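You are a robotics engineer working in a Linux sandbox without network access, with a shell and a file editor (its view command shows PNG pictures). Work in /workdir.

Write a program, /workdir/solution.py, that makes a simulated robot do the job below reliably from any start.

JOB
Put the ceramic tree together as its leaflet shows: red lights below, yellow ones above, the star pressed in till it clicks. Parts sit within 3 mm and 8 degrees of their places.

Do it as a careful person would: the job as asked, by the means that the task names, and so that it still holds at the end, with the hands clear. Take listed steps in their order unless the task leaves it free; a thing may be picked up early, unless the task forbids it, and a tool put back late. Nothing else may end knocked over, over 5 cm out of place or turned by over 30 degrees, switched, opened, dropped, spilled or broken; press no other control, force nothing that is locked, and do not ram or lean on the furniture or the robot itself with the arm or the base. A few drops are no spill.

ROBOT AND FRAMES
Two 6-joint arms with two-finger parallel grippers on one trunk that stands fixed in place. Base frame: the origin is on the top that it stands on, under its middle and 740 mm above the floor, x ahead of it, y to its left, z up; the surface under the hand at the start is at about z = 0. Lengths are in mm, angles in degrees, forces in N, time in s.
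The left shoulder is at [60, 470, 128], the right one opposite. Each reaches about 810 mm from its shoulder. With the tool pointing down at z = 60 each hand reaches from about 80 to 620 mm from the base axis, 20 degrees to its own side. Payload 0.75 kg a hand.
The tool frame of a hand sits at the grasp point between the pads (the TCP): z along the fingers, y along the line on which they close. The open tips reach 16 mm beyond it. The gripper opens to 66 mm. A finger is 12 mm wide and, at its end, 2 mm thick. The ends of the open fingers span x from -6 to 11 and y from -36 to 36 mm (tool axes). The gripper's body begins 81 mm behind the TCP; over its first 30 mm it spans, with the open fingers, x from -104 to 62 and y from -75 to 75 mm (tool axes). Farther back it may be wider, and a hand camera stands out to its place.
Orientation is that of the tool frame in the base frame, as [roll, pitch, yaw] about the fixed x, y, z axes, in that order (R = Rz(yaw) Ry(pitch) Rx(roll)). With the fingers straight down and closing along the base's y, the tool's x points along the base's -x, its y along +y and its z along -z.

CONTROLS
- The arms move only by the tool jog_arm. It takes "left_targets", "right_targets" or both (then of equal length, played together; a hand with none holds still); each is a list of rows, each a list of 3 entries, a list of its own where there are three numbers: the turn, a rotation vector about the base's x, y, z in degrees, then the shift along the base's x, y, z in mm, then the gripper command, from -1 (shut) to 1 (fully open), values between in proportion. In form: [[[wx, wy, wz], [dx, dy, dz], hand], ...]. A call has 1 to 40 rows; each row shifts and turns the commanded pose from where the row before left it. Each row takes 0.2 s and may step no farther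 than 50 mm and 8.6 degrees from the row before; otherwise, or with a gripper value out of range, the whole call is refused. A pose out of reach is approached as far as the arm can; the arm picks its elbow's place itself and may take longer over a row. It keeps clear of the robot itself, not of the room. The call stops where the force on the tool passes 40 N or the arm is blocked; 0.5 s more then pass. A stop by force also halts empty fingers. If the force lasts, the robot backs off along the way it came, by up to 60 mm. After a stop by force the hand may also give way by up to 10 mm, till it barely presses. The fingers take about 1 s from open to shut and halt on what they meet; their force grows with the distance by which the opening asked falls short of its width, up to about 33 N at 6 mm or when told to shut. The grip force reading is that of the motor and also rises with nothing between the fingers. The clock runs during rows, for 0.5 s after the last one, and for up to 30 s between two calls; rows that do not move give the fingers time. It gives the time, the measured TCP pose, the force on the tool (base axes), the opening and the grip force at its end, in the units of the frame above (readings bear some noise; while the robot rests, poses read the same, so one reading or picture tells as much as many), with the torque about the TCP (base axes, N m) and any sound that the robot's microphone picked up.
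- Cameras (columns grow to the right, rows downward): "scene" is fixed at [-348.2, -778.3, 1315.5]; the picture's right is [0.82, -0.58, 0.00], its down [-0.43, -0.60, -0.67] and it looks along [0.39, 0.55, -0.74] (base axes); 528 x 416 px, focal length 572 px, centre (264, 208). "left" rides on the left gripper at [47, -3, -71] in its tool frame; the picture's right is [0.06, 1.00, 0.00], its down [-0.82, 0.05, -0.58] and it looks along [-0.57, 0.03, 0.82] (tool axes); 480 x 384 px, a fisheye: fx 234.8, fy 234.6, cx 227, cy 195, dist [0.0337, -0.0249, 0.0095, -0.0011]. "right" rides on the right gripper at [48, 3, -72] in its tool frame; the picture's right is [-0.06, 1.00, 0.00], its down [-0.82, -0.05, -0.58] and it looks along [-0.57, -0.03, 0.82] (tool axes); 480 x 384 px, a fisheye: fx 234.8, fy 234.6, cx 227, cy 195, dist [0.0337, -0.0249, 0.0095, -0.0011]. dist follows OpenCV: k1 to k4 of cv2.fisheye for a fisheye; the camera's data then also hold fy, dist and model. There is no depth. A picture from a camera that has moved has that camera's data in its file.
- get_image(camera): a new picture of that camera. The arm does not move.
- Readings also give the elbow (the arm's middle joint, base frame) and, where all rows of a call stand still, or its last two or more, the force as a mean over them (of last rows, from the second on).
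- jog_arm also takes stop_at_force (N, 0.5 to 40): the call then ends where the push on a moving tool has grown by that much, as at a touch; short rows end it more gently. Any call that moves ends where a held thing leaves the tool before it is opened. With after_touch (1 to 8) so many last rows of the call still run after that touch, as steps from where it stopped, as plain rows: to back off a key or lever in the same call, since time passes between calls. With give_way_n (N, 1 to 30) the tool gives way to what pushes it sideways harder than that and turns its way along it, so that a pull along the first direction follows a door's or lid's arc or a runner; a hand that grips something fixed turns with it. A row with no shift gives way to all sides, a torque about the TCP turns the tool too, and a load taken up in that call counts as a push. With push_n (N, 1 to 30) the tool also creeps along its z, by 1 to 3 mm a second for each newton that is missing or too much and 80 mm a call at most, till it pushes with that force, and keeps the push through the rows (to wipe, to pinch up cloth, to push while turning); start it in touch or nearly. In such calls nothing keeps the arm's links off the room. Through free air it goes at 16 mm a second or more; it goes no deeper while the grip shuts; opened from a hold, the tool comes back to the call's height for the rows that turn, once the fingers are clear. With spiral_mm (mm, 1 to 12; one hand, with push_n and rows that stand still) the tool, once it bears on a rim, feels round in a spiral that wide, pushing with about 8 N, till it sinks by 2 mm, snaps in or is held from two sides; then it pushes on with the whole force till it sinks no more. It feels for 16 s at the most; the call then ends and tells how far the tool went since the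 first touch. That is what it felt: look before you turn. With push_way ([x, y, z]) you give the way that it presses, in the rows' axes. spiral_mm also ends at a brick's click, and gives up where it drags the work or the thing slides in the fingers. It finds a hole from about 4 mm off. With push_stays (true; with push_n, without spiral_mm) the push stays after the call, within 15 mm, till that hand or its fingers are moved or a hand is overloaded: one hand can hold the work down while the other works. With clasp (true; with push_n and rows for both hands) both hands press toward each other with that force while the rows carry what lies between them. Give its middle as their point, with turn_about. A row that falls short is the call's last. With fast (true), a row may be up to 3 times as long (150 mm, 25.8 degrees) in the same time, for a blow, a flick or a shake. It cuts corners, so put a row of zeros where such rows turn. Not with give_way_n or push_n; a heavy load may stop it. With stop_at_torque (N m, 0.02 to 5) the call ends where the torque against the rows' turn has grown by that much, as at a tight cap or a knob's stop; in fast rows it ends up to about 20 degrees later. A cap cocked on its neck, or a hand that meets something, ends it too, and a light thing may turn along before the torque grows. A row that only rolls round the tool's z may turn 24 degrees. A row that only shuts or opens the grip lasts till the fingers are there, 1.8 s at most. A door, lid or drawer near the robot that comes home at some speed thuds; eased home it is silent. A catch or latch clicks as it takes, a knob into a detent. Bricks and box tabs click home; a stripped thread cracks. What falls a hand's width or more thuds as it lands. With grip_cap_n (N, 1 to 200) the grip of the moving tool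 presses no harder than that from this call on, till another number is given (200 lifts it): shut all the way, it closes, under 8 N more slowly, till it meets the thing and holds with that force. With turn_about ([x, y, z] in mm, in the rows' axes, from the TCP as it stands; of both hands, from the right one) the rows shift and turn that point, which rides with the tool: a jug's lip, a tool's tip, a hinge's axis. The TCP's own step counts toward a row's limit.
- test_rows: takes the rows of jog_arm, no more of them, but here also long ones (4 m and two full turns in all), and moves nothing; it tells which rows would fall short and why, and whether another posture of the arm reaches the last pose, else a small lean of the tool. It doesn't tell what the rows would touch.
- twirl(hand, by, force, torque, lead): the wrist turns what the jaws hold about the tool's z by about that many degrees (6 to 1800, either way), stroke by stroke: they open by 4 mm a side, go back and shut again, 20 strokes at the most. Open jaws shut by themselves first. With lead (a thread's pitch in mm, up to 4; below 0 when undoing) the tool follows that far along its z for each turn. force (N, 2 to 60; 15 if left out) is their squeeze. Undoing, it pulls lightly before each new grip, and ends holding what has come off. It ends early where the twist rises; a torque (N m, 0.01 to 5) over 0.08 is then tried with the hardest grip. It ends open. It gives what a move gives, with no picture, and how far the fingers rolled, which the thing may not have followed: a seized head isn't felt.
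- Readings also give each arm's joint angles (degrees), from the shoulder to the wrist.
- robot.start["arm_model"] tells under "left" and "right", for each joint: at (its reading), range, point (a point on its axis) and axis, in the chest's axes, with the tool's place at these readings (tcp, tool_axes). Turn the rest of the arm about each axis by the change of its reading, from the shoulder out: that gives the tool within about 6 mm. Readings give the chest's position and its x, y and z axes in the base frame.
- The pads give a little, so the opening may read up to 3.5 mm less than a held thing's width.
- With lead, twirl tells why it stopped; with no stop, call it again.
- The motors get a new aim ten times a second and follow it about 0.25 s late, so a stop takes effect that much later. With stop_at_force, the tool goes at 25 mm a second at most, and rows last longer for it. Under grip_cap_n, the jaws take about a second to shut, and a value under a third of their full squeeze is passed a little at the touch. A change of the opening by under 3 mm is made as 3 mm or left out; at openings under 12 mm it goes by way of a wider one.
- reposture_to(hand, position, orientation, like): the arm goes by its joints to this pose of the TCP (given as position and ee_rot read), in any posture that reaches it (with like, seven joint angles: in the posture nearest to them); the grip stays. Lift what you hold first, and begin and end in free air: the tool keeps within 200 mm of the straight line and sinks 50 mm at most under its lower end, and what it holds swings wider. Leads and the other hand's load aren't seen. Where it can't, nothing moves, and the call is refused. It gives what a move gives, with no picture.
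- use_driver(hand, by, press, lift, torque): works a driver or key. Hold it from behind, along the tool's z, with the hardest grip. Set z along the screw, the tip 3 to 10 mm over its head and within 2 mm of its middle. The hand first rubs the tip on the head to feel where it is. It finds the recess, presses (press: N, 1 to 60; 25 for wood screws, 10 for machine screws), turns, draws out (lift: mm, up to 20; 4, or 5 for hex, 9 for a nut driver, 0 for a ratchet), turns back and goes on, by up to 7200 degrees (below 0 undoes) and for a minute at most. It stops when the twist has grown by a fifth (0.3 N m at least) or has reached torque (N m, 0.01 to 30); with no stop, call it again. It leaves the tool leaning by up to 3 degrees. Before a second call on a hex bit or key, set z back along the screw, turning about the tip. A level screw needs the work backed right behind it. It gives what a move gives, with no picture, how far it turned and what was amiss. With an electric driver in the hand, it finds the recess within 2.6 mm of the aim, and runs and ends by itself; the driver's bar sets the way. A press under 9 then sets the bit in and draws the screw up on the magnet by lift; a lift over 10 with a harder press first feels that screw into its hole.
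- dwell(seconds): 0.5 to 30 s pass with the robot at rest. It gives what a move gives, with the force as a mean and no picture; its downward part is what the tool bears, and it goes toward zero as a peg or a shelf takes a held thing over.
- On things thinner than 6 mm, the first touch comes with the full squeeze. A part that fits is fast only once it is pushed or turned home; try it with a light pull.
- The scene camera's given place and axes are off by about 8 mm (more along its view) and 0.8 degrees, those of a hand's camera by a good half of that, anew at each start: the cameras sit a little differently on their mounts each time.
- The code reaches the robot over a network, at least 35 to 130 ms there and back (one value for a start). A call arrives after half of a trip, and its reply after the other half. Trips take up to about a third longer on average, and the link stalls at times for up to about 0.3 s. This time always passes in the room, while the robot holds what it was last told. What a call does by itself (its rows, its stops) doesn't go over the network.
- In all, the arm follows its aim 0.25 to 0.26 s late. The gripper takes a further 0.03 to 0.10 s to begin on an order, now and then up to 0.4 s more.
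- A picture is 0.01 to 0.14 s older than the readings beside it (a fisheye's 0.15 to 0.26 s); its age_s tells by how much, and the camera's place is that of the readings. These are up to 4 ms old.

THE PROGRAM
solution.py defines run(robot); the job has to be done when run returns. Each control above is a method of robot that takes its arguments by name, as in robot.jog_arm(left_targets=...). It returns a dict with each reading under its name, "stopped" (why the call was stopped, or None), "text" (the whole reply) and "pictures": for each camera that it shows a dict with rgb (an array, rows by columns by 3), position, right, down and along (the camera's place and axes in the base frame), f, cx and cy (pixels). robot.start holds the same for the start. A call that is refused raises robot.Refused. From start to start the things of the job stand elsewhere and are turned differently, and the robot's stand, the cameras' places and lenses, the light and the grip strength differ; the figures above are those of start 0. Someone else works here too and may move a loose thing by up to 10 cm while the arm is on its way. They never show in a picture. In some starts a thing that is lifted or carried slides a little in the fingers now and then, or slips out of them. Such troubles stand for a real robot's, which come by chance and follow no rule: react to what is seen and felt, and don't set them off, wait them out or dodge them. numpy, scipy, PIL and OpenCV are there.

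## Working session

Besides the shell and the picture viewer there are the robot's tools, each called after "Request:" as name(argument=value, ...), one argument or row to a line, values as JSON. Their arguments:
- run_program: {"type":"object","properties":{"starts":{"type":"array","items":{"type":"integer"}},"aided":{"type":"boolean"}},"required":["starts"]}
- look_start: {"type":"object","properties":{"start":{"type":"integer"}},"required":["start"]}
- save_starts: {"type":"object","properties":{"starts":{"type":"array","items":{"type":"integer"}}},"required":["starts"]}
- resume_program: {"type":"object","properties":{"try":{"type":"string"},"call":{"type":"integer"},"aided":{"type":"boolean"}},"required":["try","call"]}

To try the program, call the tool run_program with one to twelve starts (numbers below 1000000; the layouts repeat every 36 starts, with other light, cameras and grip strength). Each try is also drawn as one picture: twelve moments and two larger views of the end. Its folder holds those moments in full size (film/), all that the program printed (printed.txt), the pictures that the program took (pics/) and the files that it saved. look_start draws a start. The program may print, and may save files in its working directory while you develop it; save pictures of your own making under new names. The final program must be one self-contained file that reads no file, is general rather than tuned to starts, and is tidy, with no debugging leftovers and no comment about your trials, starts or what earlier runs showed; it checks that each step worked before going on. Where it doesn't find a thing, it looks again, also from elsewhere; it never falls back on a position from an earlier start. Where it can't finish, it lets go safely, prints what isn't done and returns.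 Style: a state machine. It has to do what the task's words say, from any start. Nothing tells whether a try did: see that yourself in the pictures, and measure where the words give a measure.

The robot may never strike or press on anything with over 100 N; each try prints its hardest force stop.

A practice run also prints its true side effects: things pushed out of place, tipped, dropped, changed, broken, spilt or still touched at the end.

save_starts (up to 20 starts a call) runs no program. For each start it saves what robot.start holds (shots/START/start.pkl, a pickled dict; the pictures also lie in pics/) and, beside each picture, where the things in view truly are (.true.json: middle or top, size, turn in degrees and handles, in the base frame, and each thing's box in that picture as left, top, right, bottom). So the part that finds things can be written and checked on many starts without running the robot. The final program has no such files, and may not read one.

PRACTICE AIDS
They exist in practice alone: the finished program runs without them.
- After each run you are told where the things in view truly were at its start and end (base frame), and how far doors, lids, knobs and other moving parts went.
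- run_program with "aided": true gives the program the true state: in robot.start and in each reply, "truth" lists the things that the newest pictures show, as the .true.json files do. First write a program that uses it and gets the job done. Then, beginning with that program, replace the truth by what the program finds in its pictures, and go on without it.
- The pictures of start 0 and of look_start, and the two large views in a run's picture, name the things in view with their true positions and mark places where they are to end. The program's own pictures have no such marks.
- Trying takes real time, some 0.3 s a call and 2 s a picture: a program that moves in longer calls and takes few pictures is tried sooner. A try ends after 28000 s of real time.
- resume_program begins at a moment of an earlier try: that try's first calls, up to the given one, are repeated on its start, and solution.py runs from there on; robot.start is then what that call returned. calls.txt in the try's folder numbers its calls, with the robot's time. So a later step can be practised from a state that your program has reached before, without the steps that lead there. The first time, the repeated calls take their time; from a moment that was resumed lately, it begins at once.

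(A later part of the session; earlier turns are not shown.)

View /workdir/tmp/a.png

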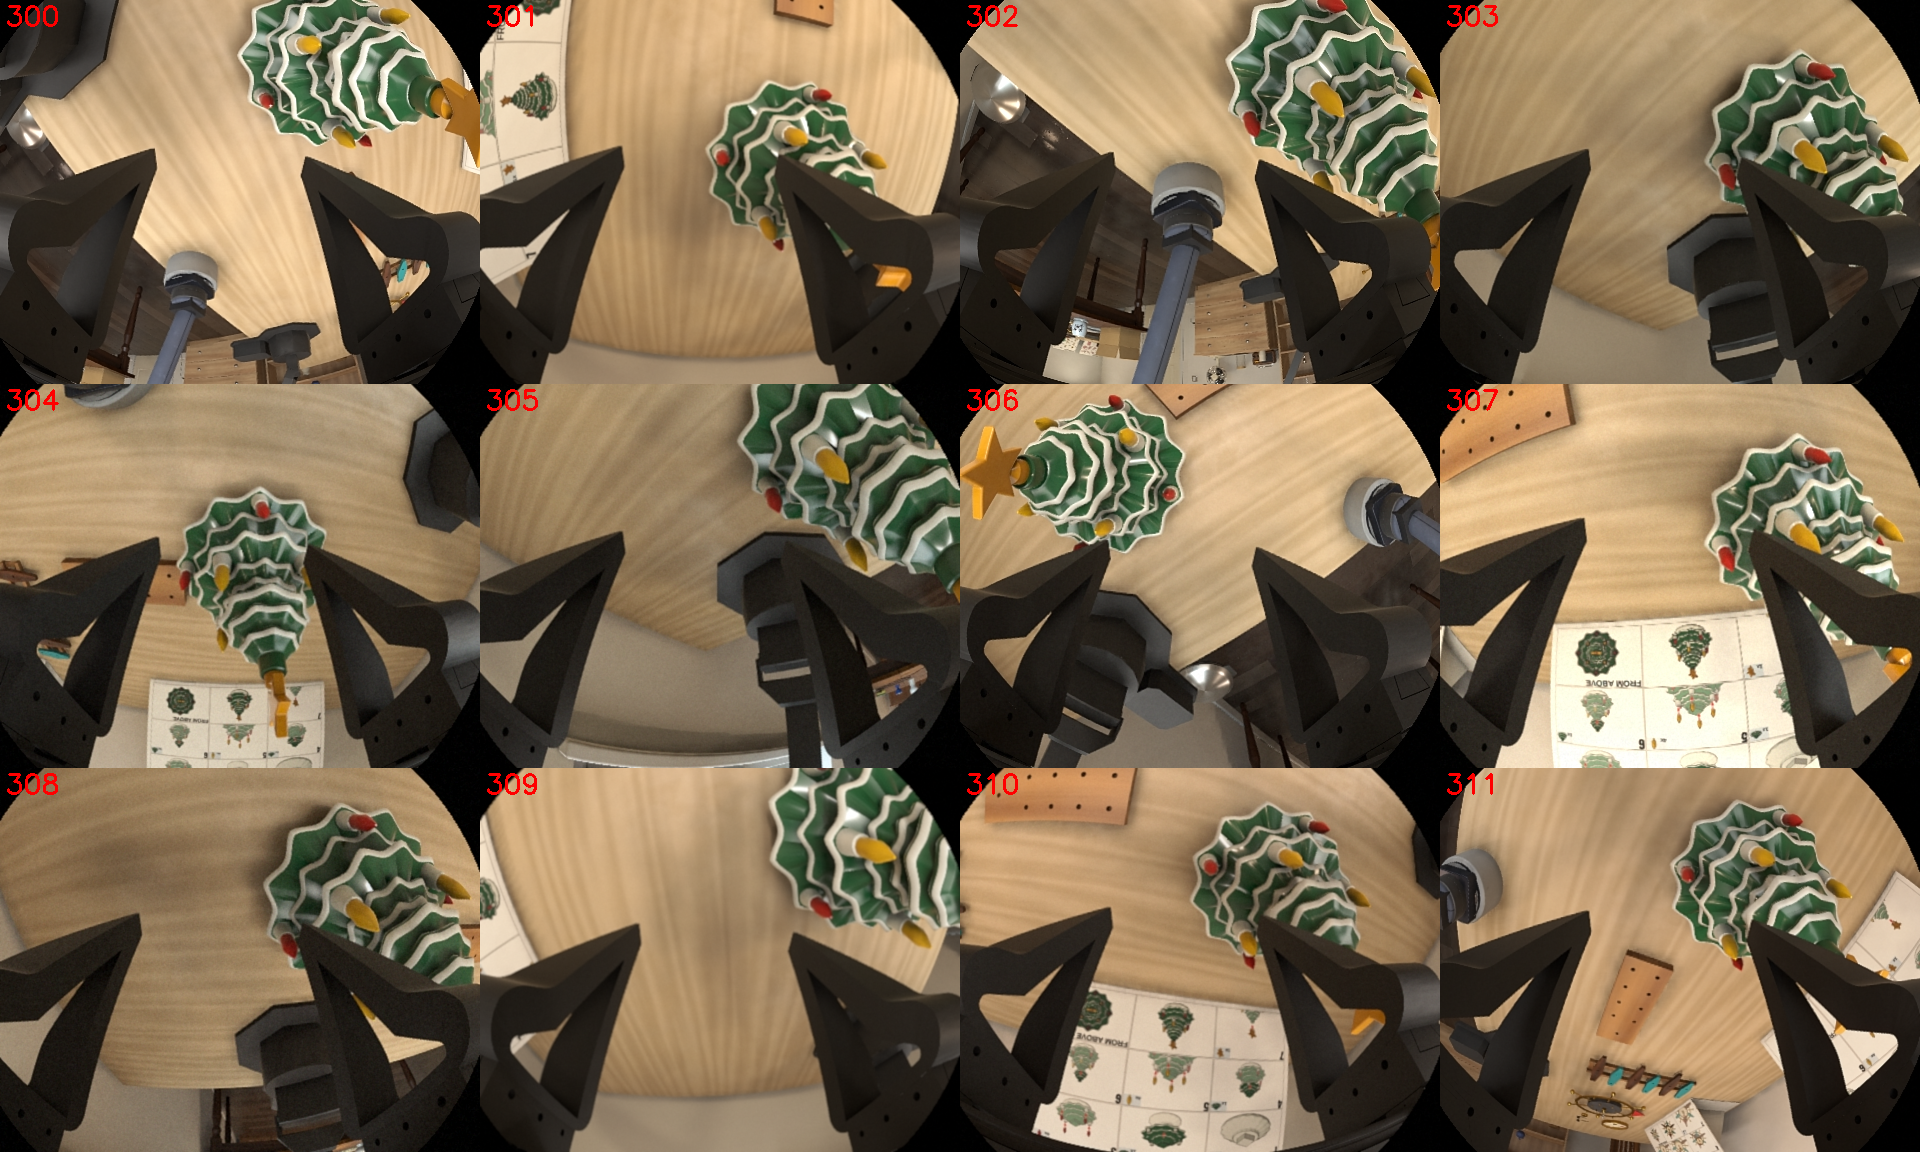

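View /workdir/runs/043_start308/film.png

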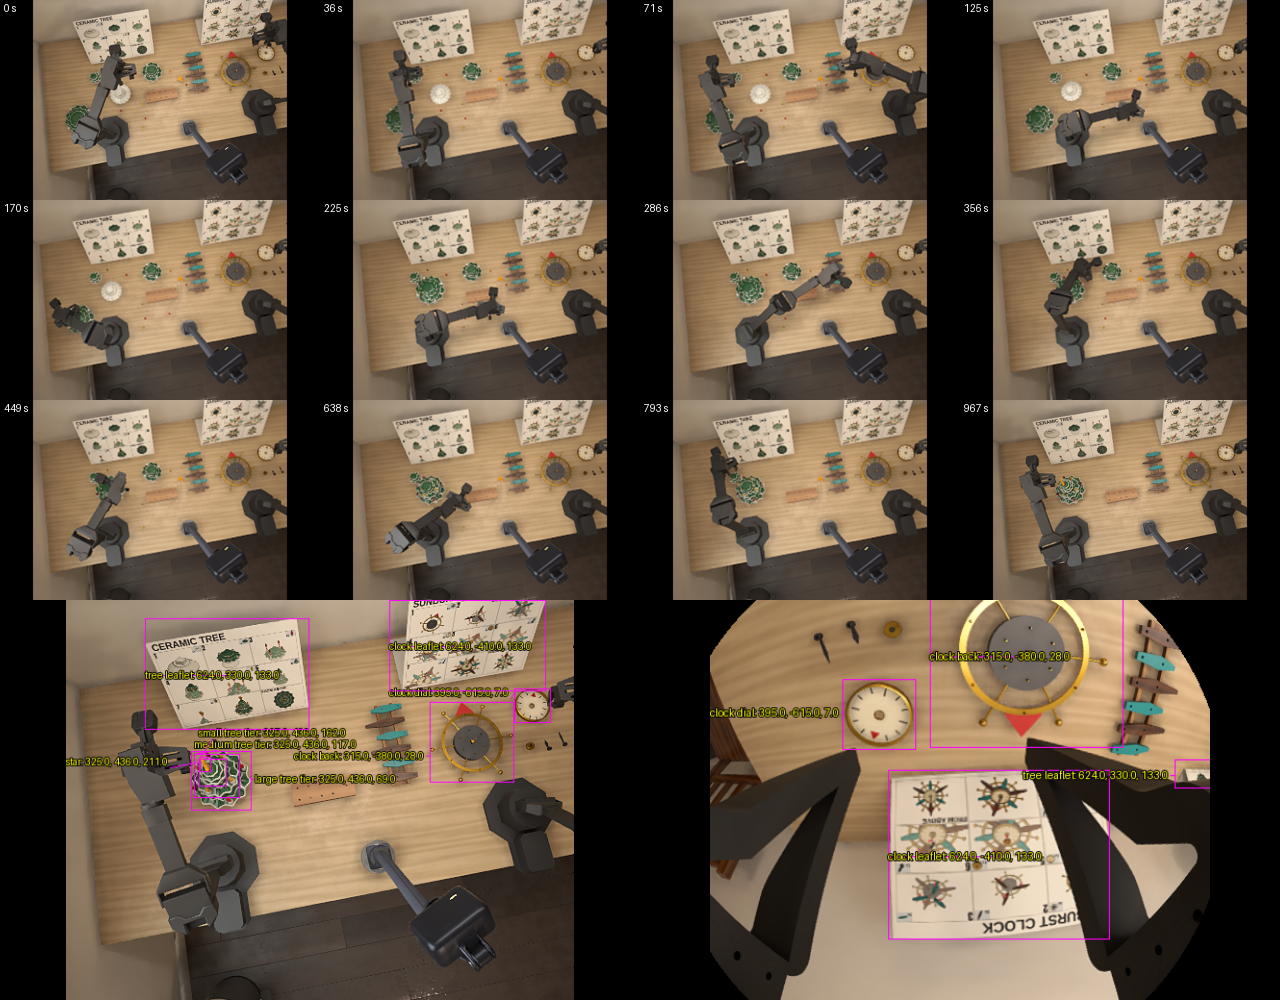

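```bash
cd /workdir && cat src/f_room.py src/g_planner.py
```

```text
# -------------------------------------------------------------------------------------- room

class Part:
    """A part of the tree, and what is known about it."""

    def __init__(self, shape, pose, seen_from=0.0):
        self.shape, self.pose, self.seen_from = shape, pose, seen_from
        self.grip, self.in_hand = shape.grip, None  # while it is held: how, and its pose in the tool's frame
        self.askew = False  # whether that pose has been lost track of, or is a makeshift
        self.squared = False  # whether its pose tells which way its tenon faces
        self.mounted = shape is BASE
        self.inspections, self.set_downs = 0, 0
        self.failures = []  # the planned grip at each trouble with it

    @property
    def middle(self):
        return carry(self.pose, self.shape.middle)

    @property
    def lies(self):
        return isinstance(self.shape, Peg) and lean(self.pose) > 45

    @property
    def propped(self):
        return self.lies and self.middle[2] > PROPPED

    @property
    def grips(self):
        return self.shape.grips if self.lies else [self.shape.grip]

    @property
    def top_side(self):
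        return (np.eye(4) if self.lies else self.pose)[:3, 2]

    @property
    def toppled(self):
        return isinstance(self.shape, Scalloped) and lean(self.pose) > 90

    def mountable_by(self, grip):
        return grip == self.shape.grip and not self.propped


def cell_of(points):
    """Row and column of the cell under each point."""
    index = np.clip((points[..., :2] - CELLS[0, 0]) / CELL + 0.5, 0, np.array(CELLS.shape[:2]) - 1).astype(int)
    return index[..., 0], index[..., 1]


def footprint(points):
    corners = np.stack(cell_of(points)[::-1], -1).astype(np.int32)
    return cv2.fillConvexPoly(np.zeros(CELLS.shape[:2], np.uint8), cv2.convexHull(corners), 1) > 0


class Room:
    """The parts, and the heights of everything else around them."""

    TIMBER_HEIGHT, CLUTTER_HEIGHT, LEAFLET_SLOPE, LEAFLET_HEIGHT = 18, 55, 2.0, 280
    NEAREST_LEAFLET, NEAREST_WALL = 470, 625
    NEAR_RIGHT_CORNER = (-75, -330)  # of the work area; behind it is the table's edge, right of it another kit

    def __init__(self):
        self.parts = []
        self.bare, self.timber, self.block = np.zeros((3,) + CELLS.shape[:2], bool)
        self.block_votes = np.zeros(CELLS.shape[:2])  # for a wooden block on each cell, less those against
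        self.false_places = []
        self.wall = self.NEAREST_WALL

    @property
    def sill(self):
        """Two corners of a box round the window sill, which juts out from the left wall."""
        return np.array([(-500, self.wall - 66, 225), (290, 1000, 340)])

    def part(self, shape):
        return next((part for part in self.parts if part.shape is shape), None)

    def loose(self, shape):
        return [part for part in self.parts if part.shape is shape and not part.mounted and part.in_hand is None]

    def ceramics(self, but):
        return [part for part in self.parts if isinstance(part.shape, Scalloped) and part.shape is not but]

    def add_ceramic(self, shape, pose):
        """Take note of the base or of a tier; one that stands on the table shows that the wall is farther off."""
        self.parts.append(Part(shape, pose))
        self.wall = max(self.wall, pose[1, 3] + shape.radius + 50 * (lean(pose) < 4))

    def discard(self, part):
        """Forget a part that was seen wrongly, and take no blob there for one again."""
        if part in self.parts:
            self.parts.remove(part)
            self.false_places.append((part.shape, part.middle))

    def merge(self, part):
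        """Forget the other sightings of this loose peg, which has just been measured."""
        ground = footprint(carry(part.pose, part.shape.hull))
        for other in self.loose(RED) + self.loose(YELLOW) + self.loose(STAR):
            if other is not part and (ground & footprint(carry(other.pose, other.shape.hull))).any():
                self.parts.remove(other)

    def ground_of(self, part):
        """The cells under the part and around it, less those of a wooden block that it is next to."""
        ground = grow(footprint(carry(part.pose, part.shape.hull)), 5)
        return ground if grow(self.block, -2)[cell_of(part.middle)] else ground & ~self.block

    def note(self, view):
        """Take note of the bare table and of the loose pegs that the view shows."""
        self.note_table(view)
        behind = np.zeros(view.lens.size, bool)
        for part in self.parts:
            if part.in_hand is None and (part.mounted or isinstance(part.shape, Scalloped)):
                behind |= view.silhouette(part.shape, part.pose)
        for shape in (RED, YELLOW, STAR):
            self.note_pegs(view, shape, grow(behind, 4))

    def note_table(self, view):
        near = length(CELLS - view.camera[:2, 3]) < 1.3 * view.camera[2, 3]
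        masks = grow(view.colour("table"), -1), view.colour("timber") & ~grow(view.colour("yellow"), 3)
        (_, table, timber), (_, table_beyond, timber_top) = (from_above(view, z, *masks) for z in (0, 15))
        self.bare &= ~grow(grow(near & timber, -5), 4)
        self.bare |= near & grow(grow(table, -2), 2)
        self.timber |= near & timber
        votes = 1.0 * (timber & timber_top) - (table | table_beyond)
        self.block_votes = np.clip(self.block_votes + near * votes, -3, 4)
        count, patches = cv2.connectedComponents(grow(grow(grow(self.block_votes > 0, 2), -6), 4).astype(np.uint8))
        self.block = np.zeros_like(near)
        for patch in range(1, count):
            self.block |= footprint(CELLS[patches == patch])

    def note_pegs(self, view, shape, behind):
        """Add the pegs of this shape that the view shows, and drop those whose place it shows empty."""
        unseen, eye = self.loose(shape), view.camera[:3, 3]
        for blob, place in peg_blobs(view, shape):
            doubted = any(other is shape and length(place - at) < 20 for other, at in self.false_places)
            if doubted or behind[blob].mean() > 0.6 or (place[:2] < self.NEAR_RIGHT_CORNER).any():
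                continue
            distance = length(place - eye)
            asides = {part: length(np.cross(part.middle - eye, unit(place - eye))) for part in self.loose(shape)}
            part = min(asides, key=asides.get, default=None)
            if part is None or asides[part] > 8 + 0.03 * max(distance, part.seen_from):
                part = Part(shape, None, np.inf)
                self.parts.append(part)
            if distance < 0.8 * part.seen_from:
                part.pose, part.seen_from = resting_guesses(view, shape, blob, place)[0], distance
            unseen = [other for other in unseen if other is not part]
        coloured = view.colour(shape.colour)
        for part in unseen:
            around = grow(view.silhouette(shape, part.pose), 4)
            in_sight = view.shows(view.project(part.middle[None])).all() and not (around & (view.mask | behind)).any()
            if in_sight and length(part.middle - eye) < 330 and coloured[around].mean() < 0.03:
                self.parts.remove(part)

    def heights(self, without=None):
        """For every cell, the height of what stands on it."""
        x, y = np.moveaxis(CELLS, -1, 0)
        standing = [part for part in self.parts if part.in_hand is None]
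        free = self.bare & ~self.block
        for part in standing:
            free |= self.ground_of(part)
        free = grow(grow(free, 3), -3)
        heights = np.where(free, 0, np.where(grow(self.timber, 3), self.TIMBER_HEIGHT, self.CLUTTER_HEIGHT))
        leaflet_foot = median_filter(np.where(free, x, self.NEAREST_LEAFLET).max(0), 21)
        heights = np.maximum(heights, np.minimum(self.LEAFLET_SLOPE * (x - leaflet_foot), self.LEAFLET_HEIGHT))
        heights[(y > self.wall) | (np.hypot(np.maximum(x, 0), y) < 30 + np.clip(-x, 0, 25))] = 1000
        for shoulder in SHOULDERS.values():
            heights[length(CELLS - shoulder[:2]) < 50] = 160
        for part in standing:
            for piece in part.shape.pieces if part is not without else []:
                corners = carry(part.pose, piece)
                heights = np.maximum(heights, footprint(corners) * corners[:, 2].max())
        return heights.astype(np.float32)


# ---------------------------------------------------------------------------------- planning

HOVER, FLATTEST_HAND = 45.0, 55.0
HAND_OUTLINE = np.array([(2, 30, -12), (-5, 45, -47), (47, 0, -82), (0, 60, -92), (-100, 8, -110)])
SHOULDER_ZONE = ((134, 96), (75, 130))  # radii and heights of upright cylinders


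def hand_points(opening):
    """Points on the outside of the hand, in the tool's frame."""
    fingers = [(x, side * (opening / 2 + thickness), 16 - back) for back in (0, 6, 13, 22, 34, 50, 72)
               for side in (-1, 1) for thickness in (0, 2 + 0.43 * back)
               for x in np.linspace(-1 - 0.36 * back, 9 + 0.2 * back, 3)]
    body = [(x, y, z) for z, count in ((-81, 7), (-111, 3))
            for x in np.linspace(-104, 62, count) for y in np.linspace(-75, 75, count)]
    cameras = [(x, y, z) for x, z in ((30, -60), (68, -60), (-120, -110), (-120, -150)) for y in (-22, 0, 22)]
    return np.array(fingers + body + cameras)


def shoulder_gap(side, tools):
    """For each tool pose, how far the hand stays outside the zone that the robot keeps free round its shoulder."""
    points = carry(tools, np.r_[HAND_OUTLINE, HAND_OUTLINE * [1, -1, 1]])
    distance = length(points[..., :2] - SHOULDERS[side][:2])
    return np.min([np.maximum(distance - radius, points[..., 2] - height) for radius, height in SHOULDER_ZONE], (0, -1))


def loaded_hand_points(arm):
    points = hand_points(arm.opening)
    return points if arm.load is None else np.r_[points, carry(arm.load.in_hand, arm.load.shape.hull)]


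def swaying(arm, tools):
    """A cost for each tool pose in which a held tier leans, since it may swing in the fingers then."""
    return 12 * (1 - (tools @ arm.load.in_hand)[:, 2, 2]) if arm.holds_tier else np.zeros(len(tools))


def loftiness(arm, tools):
    """A cost for each tool pose in which a held tier hangs high, since ceramics are best carried low."""
    return np.clip((tools @ arm.load.in_hand)[:, 2, 3] / 25 - 2, 0, 5) if arm.holds_tier else np.zeros(len(tools))


def holds_of(part, grip):
    """The tool's poses, in the part's frame, for taking it as it rests, and how awkward each one is."""
    if part.lies:
        pads = carry(part.shape.lying, grip.lying)
        foot = part.pose @ inverse(part.shape.lying) @ shift(*pads[:2], 1.5 + part.propped) @ turn(2, grip.aslant)
        yaws, tilts = (0, 180), (-40, -30, -15, 0, 15, 30, 40, 50)
    else:
        foot = part.pose @ shift(z=grip.standing)
        yaws = np.arange(0, 360, grip.step)
        tilts = (-70, -77, -84, -91) if part.toppled else (-25, -12, 0, 12, 20, 30, 40)
    holds, costs = [], []
    for tilt in tilts:
        height = 5 * abs(np.sin(np.radians(tilt))) + 3.5 * np.cos(np.radians(tilt))
        holds += [inverse(part.pose) @ foot @ shift(z=height) @ hand_down(yaw, tilt) @ shift(*-PADS) for yaw in yaws]
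        costs += [(tilt / (70 if part.toppled else 30 if tilt > 0 else 20)) ** 2 / 2] * len(yaws)
    return np.array(holds), np.array(costs)


def on_rim(shape, holds):
    """For each hold, the pose in which the part is let go, in the frame of its rest.

    A tier that is held from its side is stood on its rim, to keep the hand off the table; it settles from there.
    """
    back = -np.moveaxis(holds[..., :3, 2], -1, 0)
    excess = np.maximum(np.degrees(np.arccos(back[2].clip(-1, 1))) - FLATTEST_HAND, 0) * isinstance(shape, Scalloped)
    pivot = turn(2, heading(back)) @ shift(6 - shape.radius)
    return pivot @ turn(1, -excess) @ inverse(pivot)


class Way(NamedTuple):
    cost: float
    risk: float
    corners: np.ndarray
    path: np.ndarray


class Planner:
    """Chooses an arm's poses and ways by how near they come to its limits and to the things around.

    It shuns poses like the `tried` ones, in which something has gone wrong.
    """

    MARGINS = ((0, 0), (2, 4), (5, 12), (9, 22))  # in cells sideways and in mm upward
    MARGIN_COSTS = np.array([10.0, 1.2, 0.3, 0.06])
    AROUND_LINKS = np.array([(0, 0, -42), (45, 0, 0), (-45, 0, 0), (0, 45, 0), (0, -45, 0)])
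    MAKESHIFT_COST, FAILURE_COST, RELAY_COST, WORST_COST = 2.0, 4.0, 6.0, 45.0

    def __init__(self, room, tried, without=None):
        self.tried, heights = tried, room.heights(without)
        free, base, self.sill = heights == 0, room.part(BASE), room.sill
        if base:
            self.axis = base.pose[:2, 3]
            free &= length(CELLS - self.axis) > LARGE.radius + 20
        self.clearance = CELL * cv2.distanceTransform(free.astype(np.uint8), cv2.DIST_L2, 5)
        self.maps = np.dstack([cv2.dilate(heights + np.float32(rise) * (heights > 0), disc(cells))
                               for cells, rise in self.MARGINS])

    def crowding(self, arm, joints, points, sag=0.0):
        """A cost for each set of joint angles, from the arm's links and from these points of its tool."""
        elbow, wrist, tools = links(arm.side, joints)
        centres = np.concatenate([carry(elbow, [(-ELBOW_OFFSET, 0, 0), (0, 0, 0)]),
                                  between(elbow[:, :3, 3], wrist[:, :3, 3], 5)[1:].swapaxes(0, 1)], 1)
        points = np.concatenate([carry(arm.tool_at(joints), np.r_[points, self.AROUND_LINKS - [0, 0, 150]]),
                                 (centres[:, :, None] + self.AROUND_LINKS).reshape(len(joints), -1, 3)], 1)
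        touching = self.maps[cell_of(points)] > points[..., 2:] - sag
        touching[..., 0] |= ((points > self.sill[0]) & (points < self.sill[1])).all(-1)
        return (np.sqrt(touching.sum(1)) @ self.MARGIN_COSTS
                + 12 * np.square(np.clip(1 - shoulder_gap(arm.side, tools) / 10, 0, 2)))

    def cost(self, arm, tools, points, sag=0.0):
        """A cost for each tool pose; it is infinite where the arm cannot take it."""
        joints = arm.joints_for(tools)
        costs = strain(joints)
        possible = np.isfinite(costs)
        if possible.any():
            costs[possible] += self.crowding(arm, joints[possible], points, sag)
            for tool in self.tried:
                gaps = twist(inverse(tool) @ tools[possible])
                costs[possible] += 3 * np.exp(-np.square(gaps / (70, 70, 70, 40, 40, 40)).sum(-1))
        return costs

    def visit(self, arm, grip, tools):
        """A cost for going down to each of these poses with the fingers just open for the grip."""
        points = hand_points(grip.width + grip.spare)
        return self.cost(arm, tools, points) + strain(arm.joints_for(shift(z=HOVER) @ tools))

    def pick(self, arm, part, grip):
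        """The arm's possible holds on the part, with their costs."""
        holds, costs = holds_of(part, grip)
        costs += self.visit(arm, grip, part.pose @ holds) + self.MAKESHIFT_COST * (grip != part.shape.grip)
        costs += self.FAILURE_COST * min(part.failures.count(grip), 3) * part.lies
        return holds[np.isfinite(costs)], costs[np.isfinite(costs)]

    def place(self, arm, shape, poses, holds):
        """A cost for every pose (rows) and every hold (columns); a hand that points upward is shunned."""
        tools = poses[:, None] @ holds
        return self.visit(arm, shape.grip, tools) + 4 * np.square(np.maximum(tools[..., 2, 2] + 0.6, 0))

    def mounting(self, arm, shape, seats, holds):
        """As `place`, for seats on the tree.

        A peg is aimed best where the camera has the socket well in view and looks down on it at a slant:
        neither along the peg nor from over the tree's top.
        """
        costs = self.place(arm, shape, seats, holds)
        if isinstance(shape, Peg):
            cameras, radial = holds @ arm.mount, seats[:, None, :2, 3] - self.axis
            eyes, steepness = cameras[:, :3, 3], unit(cameras[:, :3, 3])[:, 2]
            in_view = (steepness > 0.3) & (unit(carry(inverse(cameras), [(0, 0, -25)]))[:, 0, 2] > 0.84)
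            inward = -((carry(seats, eyes) - seats[:, None, :3, 3])[..., :2] * radial).sum(-1) / (length(radial) + 5)
            costs += np.where(in_view, 6 * (1 - steepness) ** 2 + 3 * (steepness > END_ON), np.inf)
            return costs + 8 * np.clip((inward - 12) / 30, 0, 1)
        return np.where(-holds[:, 2, 2] > np.cos(np.radians(FLATTEST_HAND)), costs, np.inf)

    def direct(self, arm, part, seats, holds, costs):
        """The cost and the hold of the cheapest way for this arm to bring the part to one of its seats."""
        totals = costs + self.mounting(arm, part.shape, seats, holds).min(0)
        return totals.min(), holds[totals.argmin()]

    def free_spots(self, shape, arms):
        """Spots on the bare table with room for the shape, and within easy reach of the arms."""
        awkward = np.max([np.abs(length(CELLS - SHOULDERS[arm.side][:2]) - 420) for arm in arms], 0)
        merit = np.minimum(self.clearance - shape.radius, 45) - np.maximum(awkward - 100, 0) / 3
        merit[(self.clearance < shape.radius + 6) | (CELLS[..., 0] < 110)] = -np.inf
        for _ in range(14):
            if merit.max() > -np.inf:
                spot = CELLS[np.unravel_index(merit.argmax(), merit.shape)]
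                merit[length(CELLS - spot) < 35] = -np.inf
                yield spot

    def relay(self, giver, taker, part, seats, holds, costs):
        """The cost, the giver's hold and the resting pose of the cheapest way with a stop on the table."""
        shape = part.shape
        rest = shape.lying if part.lies else np.eye(4)
        rest = shift(*-carry(rest, shape.middle)[:2]) @ rest
        later_holds, later_costs = holds_of(Part(shape, rest), shape.grip)
        later_costs = later_costs + self.mounting(taker, shape, seats, later_holds).min(0)
        rests = np.array([shift(*spot) @ turn(2, yaw) @ rest
                          for spot in self.free_spots(shape, (giver, taker)) for yaw in range(0, 360, 20)])
        if not len(rests):
            return np.inf, None, None
        now, later = np.argsort(costs)[:8], np.argsort(later_costs)[:16]
        giving = costs[now] + self.place(giver, shape, rests, on_rim(shape, holds[now]) @ holds[now])
        taking = later_costs[later] + self.place(taker, shape, rests, later_holds[later])
        room = self.clearance[cell_of(carry(rests, [shape.middle])[:, 0])] - shape.radius
        totals = giving.min(1) + taking.min(1) + 12 / room
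        best = totals.argmin()
        return totals[best], holds[now][giving[best].argmin()], rests[best]

    def viewpoint(self, arm, points, distance, earlier=(), facing=(0, 0, 1)):
        """The tool's pose for a slanting look at points that face this way, unlike the earlier poses."""
        middle = points.mean(0)
        bearing, slant, aside, tilt = (grid.ravel() for grid in np.meshgrid(
            np.arange(0, 360, 20), (22, 35, 48, 58), (-60, -30, 0, 30, 60), (-12, 0, 15, 30)))
        eyes = middle + distance * (turn(2, bearing) @ turn(1, -slant))[:, :3, 2]
        tools = hand_down(bearing + aside, tilt)
        tools[:, :3, 3] = eyes - tools[:, :3, :3] @ arm.mount[:3, 3]
        looking = (tools @ arm.mount)[:, :3, 2]
        off_axis = np.degrees(np.arccos((looking * (middle - eyes) / distance).sum(1).clip(-1, 1)))
        sight = middle + (eyes - middle)[:, None] * np.linspace(0.15, 0.8, 12)[:, None]
        hidden = 1 - arm.would_see(tools, points)
        costs = (self.cost(arm, tools, loaded_hand_points(arm), sag=15) + swaying(arm, tools) + loftiness(arm, tools)
                 + 6 * hidden + 10 * (hidden > 0.6) + 0.3 * ((slant - 35) / 13) ** 2 + 0.4 * (off_axis / 30) ** 2
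                 + 3 * (self.maps[..., 1][cell_of(sight)] > sight[..., 2])[:, 2:].any(1)
                 + 20 * np.maximum(0.45 - unit(eyes - middle) @ facing, 0)
                 + np.abs(arm.joints_for(tools) - arm.joints).max(1) / 150)
        for tool in earlier:
            costs += 4 * np.exp(-(length(eyes - carry(tool, arm.mount[:3, 3])) / (0.6 * distance)) ** 2)
        if costs.min() > 14 and distance < 450:
            return self.viewpoint(arm, points, distance + 50, earlier, facing)
        return tools[costs.argmin()]

    def way(self, arm, tool):
        """Joint angles, one set for each row, to this pose: up as far as needed, across, and down.

        Where each such way comes near to something, its upper corners are varied till one is clear.
        """
        start, points = arm.tool, loaded_hand_points(arm)

        def judged(corners):
            corners = np.clip(corners, JOINT_MIN, JOINT_MAX)
            corners[0], corners[1:-1] = arm.joints, np.clip(corners[1:-1], JOINT_MIN + 6, JOINT_MAX - 6)
            path = paced(arm.side, corners)
            dense = between(np.r_[[arm.joints], path[:-1]], path, 3)[1:].reshape(-1, 6)
            risk = self.crowding(arm, dense, points, sag=12).sum() + 0.05 * swaying(arm, arm.tool_at(dense)).sum()
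            return Way(risk + 0.25 * len(path), risk, corners, path)

        def arch(rise):
            level = min(start[2, 3], tool[2, 3]) + rise
            up, down = (arm.joints_for(np.array([shift(z=share * max(level - pose[2, 3], 0)) @ pose
                                                 for share in (0, 0.5, 1)])) for pose in (start, tool))
            return np.r_[up, [(up[-1] + down[-1]) / 2], down[::-1]]

        best = min((judged(arch(rise)) for rise in (0, 25, 50, 80, 120, 170, 230)), key=lambda way: way.cost)
        dice = np.random.default_rng(0)
        for count in range(300):
            if best.risk < 6:
                break
            change = dice.normal(0, (8, 8, 10, 18, 15, 20)) * dice.uniform(0.2, 1.3)
            bump = np.maximum(1 - np.abs(np.arange(7) - 2 - count % 3) / 2, 0)
            best = min(best, judged(best.corners + bump[:, None] * change), key=lambda way: way.cost)
        NOTES.extend([f'[risk {best.risk:.0f}]'] * int(best.risk > 12))
        return best.path
```

```bash
cd /workdir && cat src/d_finding.py
```

```text
# ----------------------------------------------------------------------------- finding parts

END_ON = np.cos(np.radians(19))  # a line of sight that is steeper than this runs along a peg
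BLOCK_HEIGHT, PROPPED = 16.0, 8.5  # a lying peg whose middle is higher than the second rests on something
CELL = 3.0
CELLS = np.stack(np.meshgrid(np.arange(-90, 720, CELL), np.arange(-510, 780, CELL), indexing="ij"), -1)


def from_above(view, z, *masks):
    """Which cells of the level z the view shows, and the masks laid out on these cells."""
    pixels = view.project(np.dstack([CELLS, np.full(CELLS.shape[:2], z)]))
    seen = view.shows(pixels)
    return [seen] + [seen & (sample(mask.astype(np.float32), pixels) > 0.5) for mask in masks]


def share_within(cells, inner, outer):
    """For every cell, the share of set cells in a ring around it."""
    reach = int(outer / CELL)
    distance = CELL * np.hypot(*np.mgrid[-reach:reach + 1, -reach:reach + 1])
    kernel = ((distance >= inner) & (distance <= outer)).astype(np.float32)
    return cv2.filter2D(cells.astype(np.float32), -1, kernel / kernel.sum(), borderType=cv2.BORDER_CONSTANT)


def fit_any_scallop(view, shape, place, slack):
    """The best fit near this place, whichever way the scallops point; the slack's x lies the way it leans."""
    return best_of(Fit(view, shape, place @ turn(2, yaw), slack, (9, 6, 4, 2, 2), axes=turn(2, heading(place[:, 2])))
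                   for yaw in np.arange(4) * 90 / shape.count)


def find_scalloped(view, shape, z=0.0):
    """Fit of the base or of a tier that stands at the height z somewhere in the view, or None."""
    colour = view.colour("white") if shape is BASE else grow(grow(view.colour("green"), 5), -4)
    seen, coloured = from_above(view, z + 12, colour)
    body, halo = (0, 0.9 * shape.radius), (1.1 * shape.radius, 1.1 * shape.radius + 15)
    inside, outside = (share_within(coloured, *zone) / (share_within(seen, *zone) + 1e-3) for zone in (body, halo))
    score = (inside - outside) * (share_within(seen, *body) > 0.55)
    for _ in range(3):
        if score.max() < 0.45:
            break
        peak = CELLS[np.unravel_index(score.argmax(), score.shape)]
        around = length(CELLS - peak) < shape.radius
        x, y = CELLS[around & (score > score.max() - 0.03)].mean(0)
        fit = fit_any_scallop(view, shape, shift(x, y, z), (8, 8, 12, 2, 2, 6))
        if fit.quality > (0.9 if shape is BASE else 0.78):
            return fit
        score[around] = 0
    return None


def stray_rims(view, parts):
    """Mask of the white rims on green that belong to none of these parts."""
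    blue = view.channels["blue"]
    ridges = view.colour("white") & (blur(blue, 1) > blur(blue, 3) + 9)
    rims = (ridges & grow(grow(view.colour("green"), -1), 7)).astype(np.uint8)
    for part in parts:
        pose = Fit(view, part.shape, part.pose, (4, 4, 2, 0.5, 0.5, 4), (12, 8, 5, 3)).pose
        loops = view.project(carry(pose, part.shape.points)).reshape(len(part.shape.rims), -1, 2)
        cv2.polylines(rims, list(loops.round().astype(np.int32)), True, 0, 6)
    return rims


def find_leaning(view, shape, others):
    """Fit of a tier that may lean or lie on the tree, or None: random poses are drawn toward the stray rims."""
    rims, dice = stray_rims(view, others), np.random.default_rng(0)
    pixels = view.lens.pixels[grow(rims, 12) & view.colour("green")]
    if len(pixels) == 0:
        return None
    bearings, leans, yaws, lifts = dice.uniform((0, 0, 0, -100), (360, 55, 360, 150), (30000, 4)).T
    heights = shape.middle[2] + shape.radius * np.sin(np.radians(leans)) + np.maximum(lifts, 0)
    guesses = (turn(2, bearings) @ turn(1, leans) @ turn(2, yaws))[:, None]
    guesses[:, 0, :3, 3] = view.on_level(dice.choice(pixels, len(guesses)), heights)
    for width, kept in ((4, 1000), (4, 600), (3, 400), (2.5, 300), (2, 200), (1.5, 100), (1.2, 40)):
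        bands = blur(rims, width) - blur(rims, 2.5 * width)
        scores = sample(bands, view.project(carry(guesses, shape.points[::4] - shape.middle))).mean(-1)
        scores[length(guesses[..., :3, 3] - view.camera[:3, 3]) > 400] = -1
        poses = guesses[np.arange(len(guesses)), scores.argmax(1)][np.argsort(-scores.max(1))[:kept]]
        steps = dice.normal(0, width * np.array([0.6, 0.6, 1.3, 1, 1, 1.7]), (29, 6))
        guesses = poses[:, None] @ nudge(np.r_[[np.zeros(6)], steps])
    fits = [Fit(view, shape, pose @ shift(*-shape.middle), (8, 8, 12, 8, 8, 8), (6, 4, 3, 2, 2)) for pose in poses]
    best = best_of(fit for fit in fits if fit.quality > 0.78 and fit.share_seen > 0.5 and lean(fit.pose) < 55)
    return best and refit([view], shape, best.pose)


def hole_contrast(view, place):
    """How clearly the view shows a socket's dark hole in the plane of this pose and near it."""
    pitch, margin = 0.25, 16
    steps = pitch * np.arange(-margin - 8, margin + 9)
    plane = np.dstack([*np.meshgrid(steps, steps, indexing="ij"), np.zeros((len(steps),) * 2)])
    pixels = view.project(carry(place, plane))
    seen = view.shows(pixels).astype(np.float32)
    shade = np.log(sample(view.rgb, pixels)[..., 1] + 30)
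    distance = pitch * np.hypot(*np.mgrid[-margin:margin + 1, -margin:margin + 1])
    means, shares = [], []
    for inner, outer in ((0, 2.4), (2.8, 4.0)):
        kernel = np.clip((outer - distance) / pitch, 0, 1) * (distance >= inner)
        share, total = (cv2.matchTemplate(image, (kernel / kernel.sum()).astype(np.float32), cv2.TM_CCORR)
                        for image in (seen, shade * seen))
        means.append(total / (share + 1e-6))
        shares.append(share)
    return ((means[1] - means[0]) * (np.minimum(*shares) > 0.8)).max()


def tenon_alignment(view, pose):
    """How well the edges round the top of the base's square tenon run along the axes of this pose; 1 at best."""
    steps = np.arange(-26, 26.1, 0.5)
    plane = np.dstack(np.broadcast_arrays(steps[:, None], steps, BASE.height))
    pixels = view.project(carry(pose, plane))
    along_x, along_y = np.gradient(blur(sample(view.rgb, pixels)[..., 2], 2))
    near_edges = (np.abs(length(plane[..., :2]) - 19) < 4) & grow(view.shows(pixels), -5)
    weights = np.hypot(along_x, along_y) * near_edges
    return (weights * np.cos(4 * np.arctan2(along_y, along_x))).sum() / (weights.sum() + 200)


def squared_up(fit):
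    """The fitted pose, turned by whole scallops till its x lies across a face of the tenon; None if unclear."""
    view, shape = fit.view, fit.shape
    if shape is SMALL or not convincing(fit):
        return fit.pose if convincing(fit) else None
    poses = [fit.pose @ turn(2, yaw) for yaw in np.arange(0, 89, 360 / shape.count)]
    if lean(fit.pose) > 90:
        scores = [abs(pose[2, 0] ** 2 - pose[2, 1] ** 2) for pose in poses]  # it lies on an edge of its tenon
    elif shape is BASE:
        scores = [tenon_alignment(view, pose) for pose in poses]
    else:
        scores = [np.mean([hole_contrast(view, pose @ shift(*socket)) for socket in shape.sockets]) for pose in poses]
    second, best = np.sort(scores)[-2:]
    return poses[np.argmax(scores)] if best > 1.4 * second + 0.05 else None


def centroid(mask):
    moments = cv2.moments(mask.astype(np.uint8), True)
    return np.array([moments["m10"], moments["m01"]]) / max(moments["m00"], 1)


def blobs_on_wood(view, shape, coloured):
    """Masks of the coloured blobs on wood that have about this shape's size, each with its place."""
    count, labels, stats, middles = cv2.connectedComponentsWithStats(coloured.astype(np.uint8))
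    wood = view.colour("wood")
    for label in range(1, count):
        place = view.on_level(middles[label], 7 if shape is STAR else 17)
        distance = length(place - view.camera[:3, 3])
        area = stats[label, cv2.CC_STAT_AREA] * (distance / view.lens.focal[0]) ** 2
        if distance < min(560, 4 * view.camera[2, 3]) and shape.area[0] < area < shape.area[1]:
            blob = labels == label
            surround = grow(blob, 5) & ~grow(blob, 2)
            if wood[surround].mean() > (0.55 if isinstance(shape, Peg) else 0.3):
                yield blob, place


def peg_blobs(view, shape):
    return blobs_on_wood(view, shape, view.colour(shape.colour))


def resting_guesses(view, shape, blob, place, hidden=False):
    """The shape's resting poses, standing or lying, with the best match to the blob first."""
    rests = [turn(2, yaw) @ shape.lying for yaw in range(0, 360, 12)] + [np.eye(4)] * (shape in (RED, YELLOW))
    guesses = []
    for rest in rests:
        middle = carry(rest, shape.middle)
        pose = shift(*(place - middle)[:2]) @ rest
        for _ in range(2):
            outline = view.silhouette(shape, pose) & ~(view.mask | hidden)
            seen, drawn = view.on_level(np.array([[centroid(blob), centroid(outline)]]), middle[2])[0]
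            pose = shift(*seen - drawn) @ pose
        guesses.append(((outline & blob).sum() / (outline | blob).sum(), pose))
    return [pose for _, pose in sorted(guesses, key=lambda guess: -guess[0])]


def fit_peg(view, shape, blob, place):
    """The best fit of a resting peg to this blob."""
    return best_of(Fit(view, shape, pose, (3, 3, 0.5, 0.5, 0.5, 8), (7, 5, 3, 2))
                   for pose in resting_guesses(view, shape, blob, place)[:8])


def fit_propped(views, shape, pose):
    """Fit of a peg that lies on something, wholly or with one side, or None; the first view has it at this pose."""
    axes, pixel = turn(2, heading(pose[:, 2])), views[0].project(carry(pose, [shape.middle]))
    slack, fits = (4, 4, 4, 10 if shape is STAR else 0.1, 10, 8), []
    for roll in (-25, 0, 25) if shape is STAR else (0,):
        for pitch in (-22, 0, 22):
            tilted = axes @ turn(0, roll) @ turn(1, pitch) @ shape.lying
            middle = carry(tilted, shape.middle)
            height = middle[2] - carry(tilted, shape.hull)[:, 2].min() + (0 if roll or pitch else BLOCK_HEIGHT)
            guess = shift(*views[0].on_level(pixel[0], height) - middle) @ tilted
            fits.append(Fit(views, shape, guess, slack, (9, 6, 4, 3, 2, 2), axes=axes))
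    return best_of(fit for fit in fits if fit.quality > 0.83 and carry(fit.pose, shape.middle)[2] > PROPPED)


def find_toppled(view, shape, others):
    """Fit of a tier that lies on its side, or None. Unless the view shows its rims, it is a mere guess."""
    hidden = grow(np.any([view.silhouette(other.shape, other.pose) for other in others], 0), 3)
    background = view.colour("table") | view.colour("timber") | view.mask | hidden
    glazed = grow(view.colour("green") & ~hidden, 12) & ~background
    for blob, place in blobs_on_wood(view, shape, grow(grow(grow(glazed, 1), -4), 3)):
        guesses = resting_guesses(view, shape, blob, place, hidden)[:8]
        fit = best_of(fit_any_scallop(view, shape, shift(*slide * guess[:2, 2]) @ guess, (7, 7, 0.7, 6, 1, 10))
                      for guess in guesses for slide in (0, -12))
        if convincing(fit) and unit(carry(inverse(fit.pose), view.camera[:3, 3]))[2] > -0.1:
            return fit
        outline = view.silhouette(shape, guesses[0]) & ~(view.mask | hidden)
        if (outline & blob).sum() > 0.65 * (outline | blob).sum():
            fit.pose, fit.quality = guesses[0], 0.0
            return fit
    return None


def convincing(fit):
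    return fit.quality > (0.65 if fit.shape is STAR else 0.72)


def refit(views, shape, pose):
    """Fit of a part that is still within a few millimetres of this pose, or None."""
    if isinstance(shape, Scalloped) and lean(pose) > 90:
        fit = Fit(views[-1], shape, pose, (4, 4, 0.7, 3, 3, 4))
        return fit if fit.quality > 0.5 else None  # half of a toppled tier lies in its own shade
    if isinstance(shape, Scalloped) and lean(pose) > 4:
        fit = Fit(views[-1], shape, pose, (4, 4, 4, 3, 3, 4))
    elif isinstance(shape, Scalloped):
        fit = Fit(views[-1], shape, upright(pose), (4, 4, 2, 0.5, 0.5, 4))
    else:
        if len(views) > 1:
            raised = Fit(views, shape, pose, (3, 3, 5, 0.5, 0.5, 6), (9, 6, 4, 2)).pose
            pose = raised if raised[2, 3] - pose[2, 3] > 3 else pose
        fit = Fit(views[-1], shape, pose, (2, 2, 0.3, 0.5, 0.5, 6))
        if len(views) > 1 and lean(pose) > 45 and fit.quality < 0.75:
            fit = fit_propped(views, shape, pose) or fit
    return fit if convincing(fit) else None


def find_again(view, shape, pose):
    """Fit of a part that has been moved from this pose, turned as little from it as its shape allows; or None."""
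    if isinstance(shape, Peg):
        fits = [fit_peg(view, shape, blob, place) for blob, place in peg_blobs(view, shape)
                if length(place - carry(pose, shape.middle)) < 25]
        propped = (fit_propped([view], shape, fit.pose) for fit in fits if lean(fit.pose) > 45)
        return best_of(filter(convincing, fits)) or best_of(filter(None, propped))
    fit = find_scalloped(view, shape, pose[2, 3])
    return fit and refit([view], shape, upright(turned_like(fit, pose), pose[2, 3]))


def turned_like(fit, pose):
    """The fitted pose, turned by whole scallops to head most nearly as this pose does."""
    gap = heading(pose[:, 0]) - heading(fit.pose[:, 0])
    return fit.pose @ turn(2, gap - wrap(gap, 360 / fit.shape.count))


def fit_new_load(view, shape, in_hand):
    """The pose in the tool's frame of a part that has just been lifted, which is about this one.

    One picture hardly tells how far off the part is. So it is taken to have kept its height and its lean.
    """
    before = view.tool @ in_hand
    fit = Fit(view, shape, before, (1.5, 0.7, 0.45, 1.5, 0.5, 2.5), mask=view.hand_mask,
              axes=turn(2, heading(view.tool[:, 1]) - 90))
    if convincing(fit) and length(carry(fit.pose - before, shape.middle)) < 2.5:
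        return inverse(view.tool) @ fit.pose
    return fit_load(view, shape, in_hand, play=4)


def fit_load(view, shape, in_hand, play=1):
    """The held part's pose in the tool's frame: this one, unless it has clearly slid along its axis or swung.

    Every part can swing about the line between the pads; the star, held by two points, can also cant.
    A light that is seen end on tells nothing. The answer is None where no pose agrees with the view.
    """
    if shape in (RED, YELLOW) and unit(carry(inverse(in_hand), view.arm.mount[:3, 3]))[2] > END_ON:
        return in_hand
    tool, mask = view.tool, view.hand_mask
    grip = tool @ shift(*PADS) @ turn(1, heading(in_hand[[2, 0], 2]))
    held = inverse(grip) @ tool @ in_hand
    cants = turn(0, (6, -6, 12, -12, 18, -18) if shape is STAR else ())
    slight, wide = [*turn(1, (0, 8, -8, 16, -16)), *cants], turn(1, np.r_[24:70:9, -24:-70:-9])
    changes = (((0, 4, -4, -8), [np.eye(4)], (0.1, 0.3, 3, 1, 0.2, 1.5), 0.06),
               ((0, -5), slight, (0.7, 0.7, 3, 2, 3, 2.5), 0.15 if shape is STAR else 0.22),
               ((0, -6), wide, (2, 0.7, 3, 1.5, 5, 2.5), 0.35))
    chosen, quality = in_hand, Fit(view, shape, tool @ in_hand, np.full(6, 0.02), (2,), mask).quality
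    for slides, swings, slack, gain in changes:
        if quality + gain < 1:
            slack, axes = np.multiply(slack, (play, play, 1, 1, 1, 1)), shift(*-grip[:3, 3]) @ grip
            best = best_of(Fit(view, shape, grip @ swing @ held @ shift(z=slide), slack, (6, 4, 3, 2), mask, axes)
                           for slide in slides for swing in swings)
            if best.quality > max(quality + gain, 0.5 + 0.55 * gain):
                chosen, quality = inverse(tool) @ best.pose, best.quality
    return chosen if quality > 0.22 else None


def socket_shift(view, shape, pose, socket):
    """How far this socket lies from its place, as it does where a push on its rim tips the tier; or None."""
    hinge = pose @ turn(2, heading(socket)) @ shift(TENON_WIDTH / 2 + 8)
    fit = best_of(Fit(view, shape, hinge @ turn(1, angle) @ inverse(hinge) @ pose, (1, 1, 1, 3, 3, 1), (6, 4, 2, 2))
                  for angle in (0, 3, 6, 10))
    return carry(fit.pose - pose, socket) if fit.quality > 0.5 else None


def colour_share(view, shape, pose):
    """The share of a peg's top that has the peg's colour in the view; 0 where the hand hides it."""
    outline = grow(view.silhouette(shape, pose), -1)
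    return (outline & view.colour(shape.colour)).sum() / max((outline & ~view.mask).sum(), 0.5 * outline.sum(), 1)


def calibrate(calibration, views):
    """Calibrate the arms on the base and the tiers that these views show; return the poses of those.

    The views are gone through twice, since the calibrated arms find parts that were missed at first.
    """
    landmarks, used = [], set()
    for view in views * 2:
        for shape in (BASE, LARGE, MEDIUM, SMALL):
            fit = None if (view, shape) in used else find_scalloped(view, shape)
            if fit is None:
                continue
            used.add((view, shape))
            middle = shift(*shape.middle)
            known = [index for other, index in landmarks if other is shape
                     and length((calibration.landmarks[index] - fit.pose)[:2, 3]) < 45]
            index = known[-1] if known else calibration.add_landmark(upright(fit.pose, 0) @ middle)
            landmarks.append((shape, index))
            fit = Fit(view, shape, turned_like(fit, calibration.landmarks[index]), (9, 9, 9, 5, 5, 5), (3, 2))
            calibration.add_sighting(view.arm.side, view.joints, index, view.arm.mount @ fit.in_camera @ middle,
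                                     fit.information)
            calibration.solve()
    return {shape: upright(calibration.landmarks[index], 0) for shape, index in sorted(landmarks, key=landmarks.count)}
```

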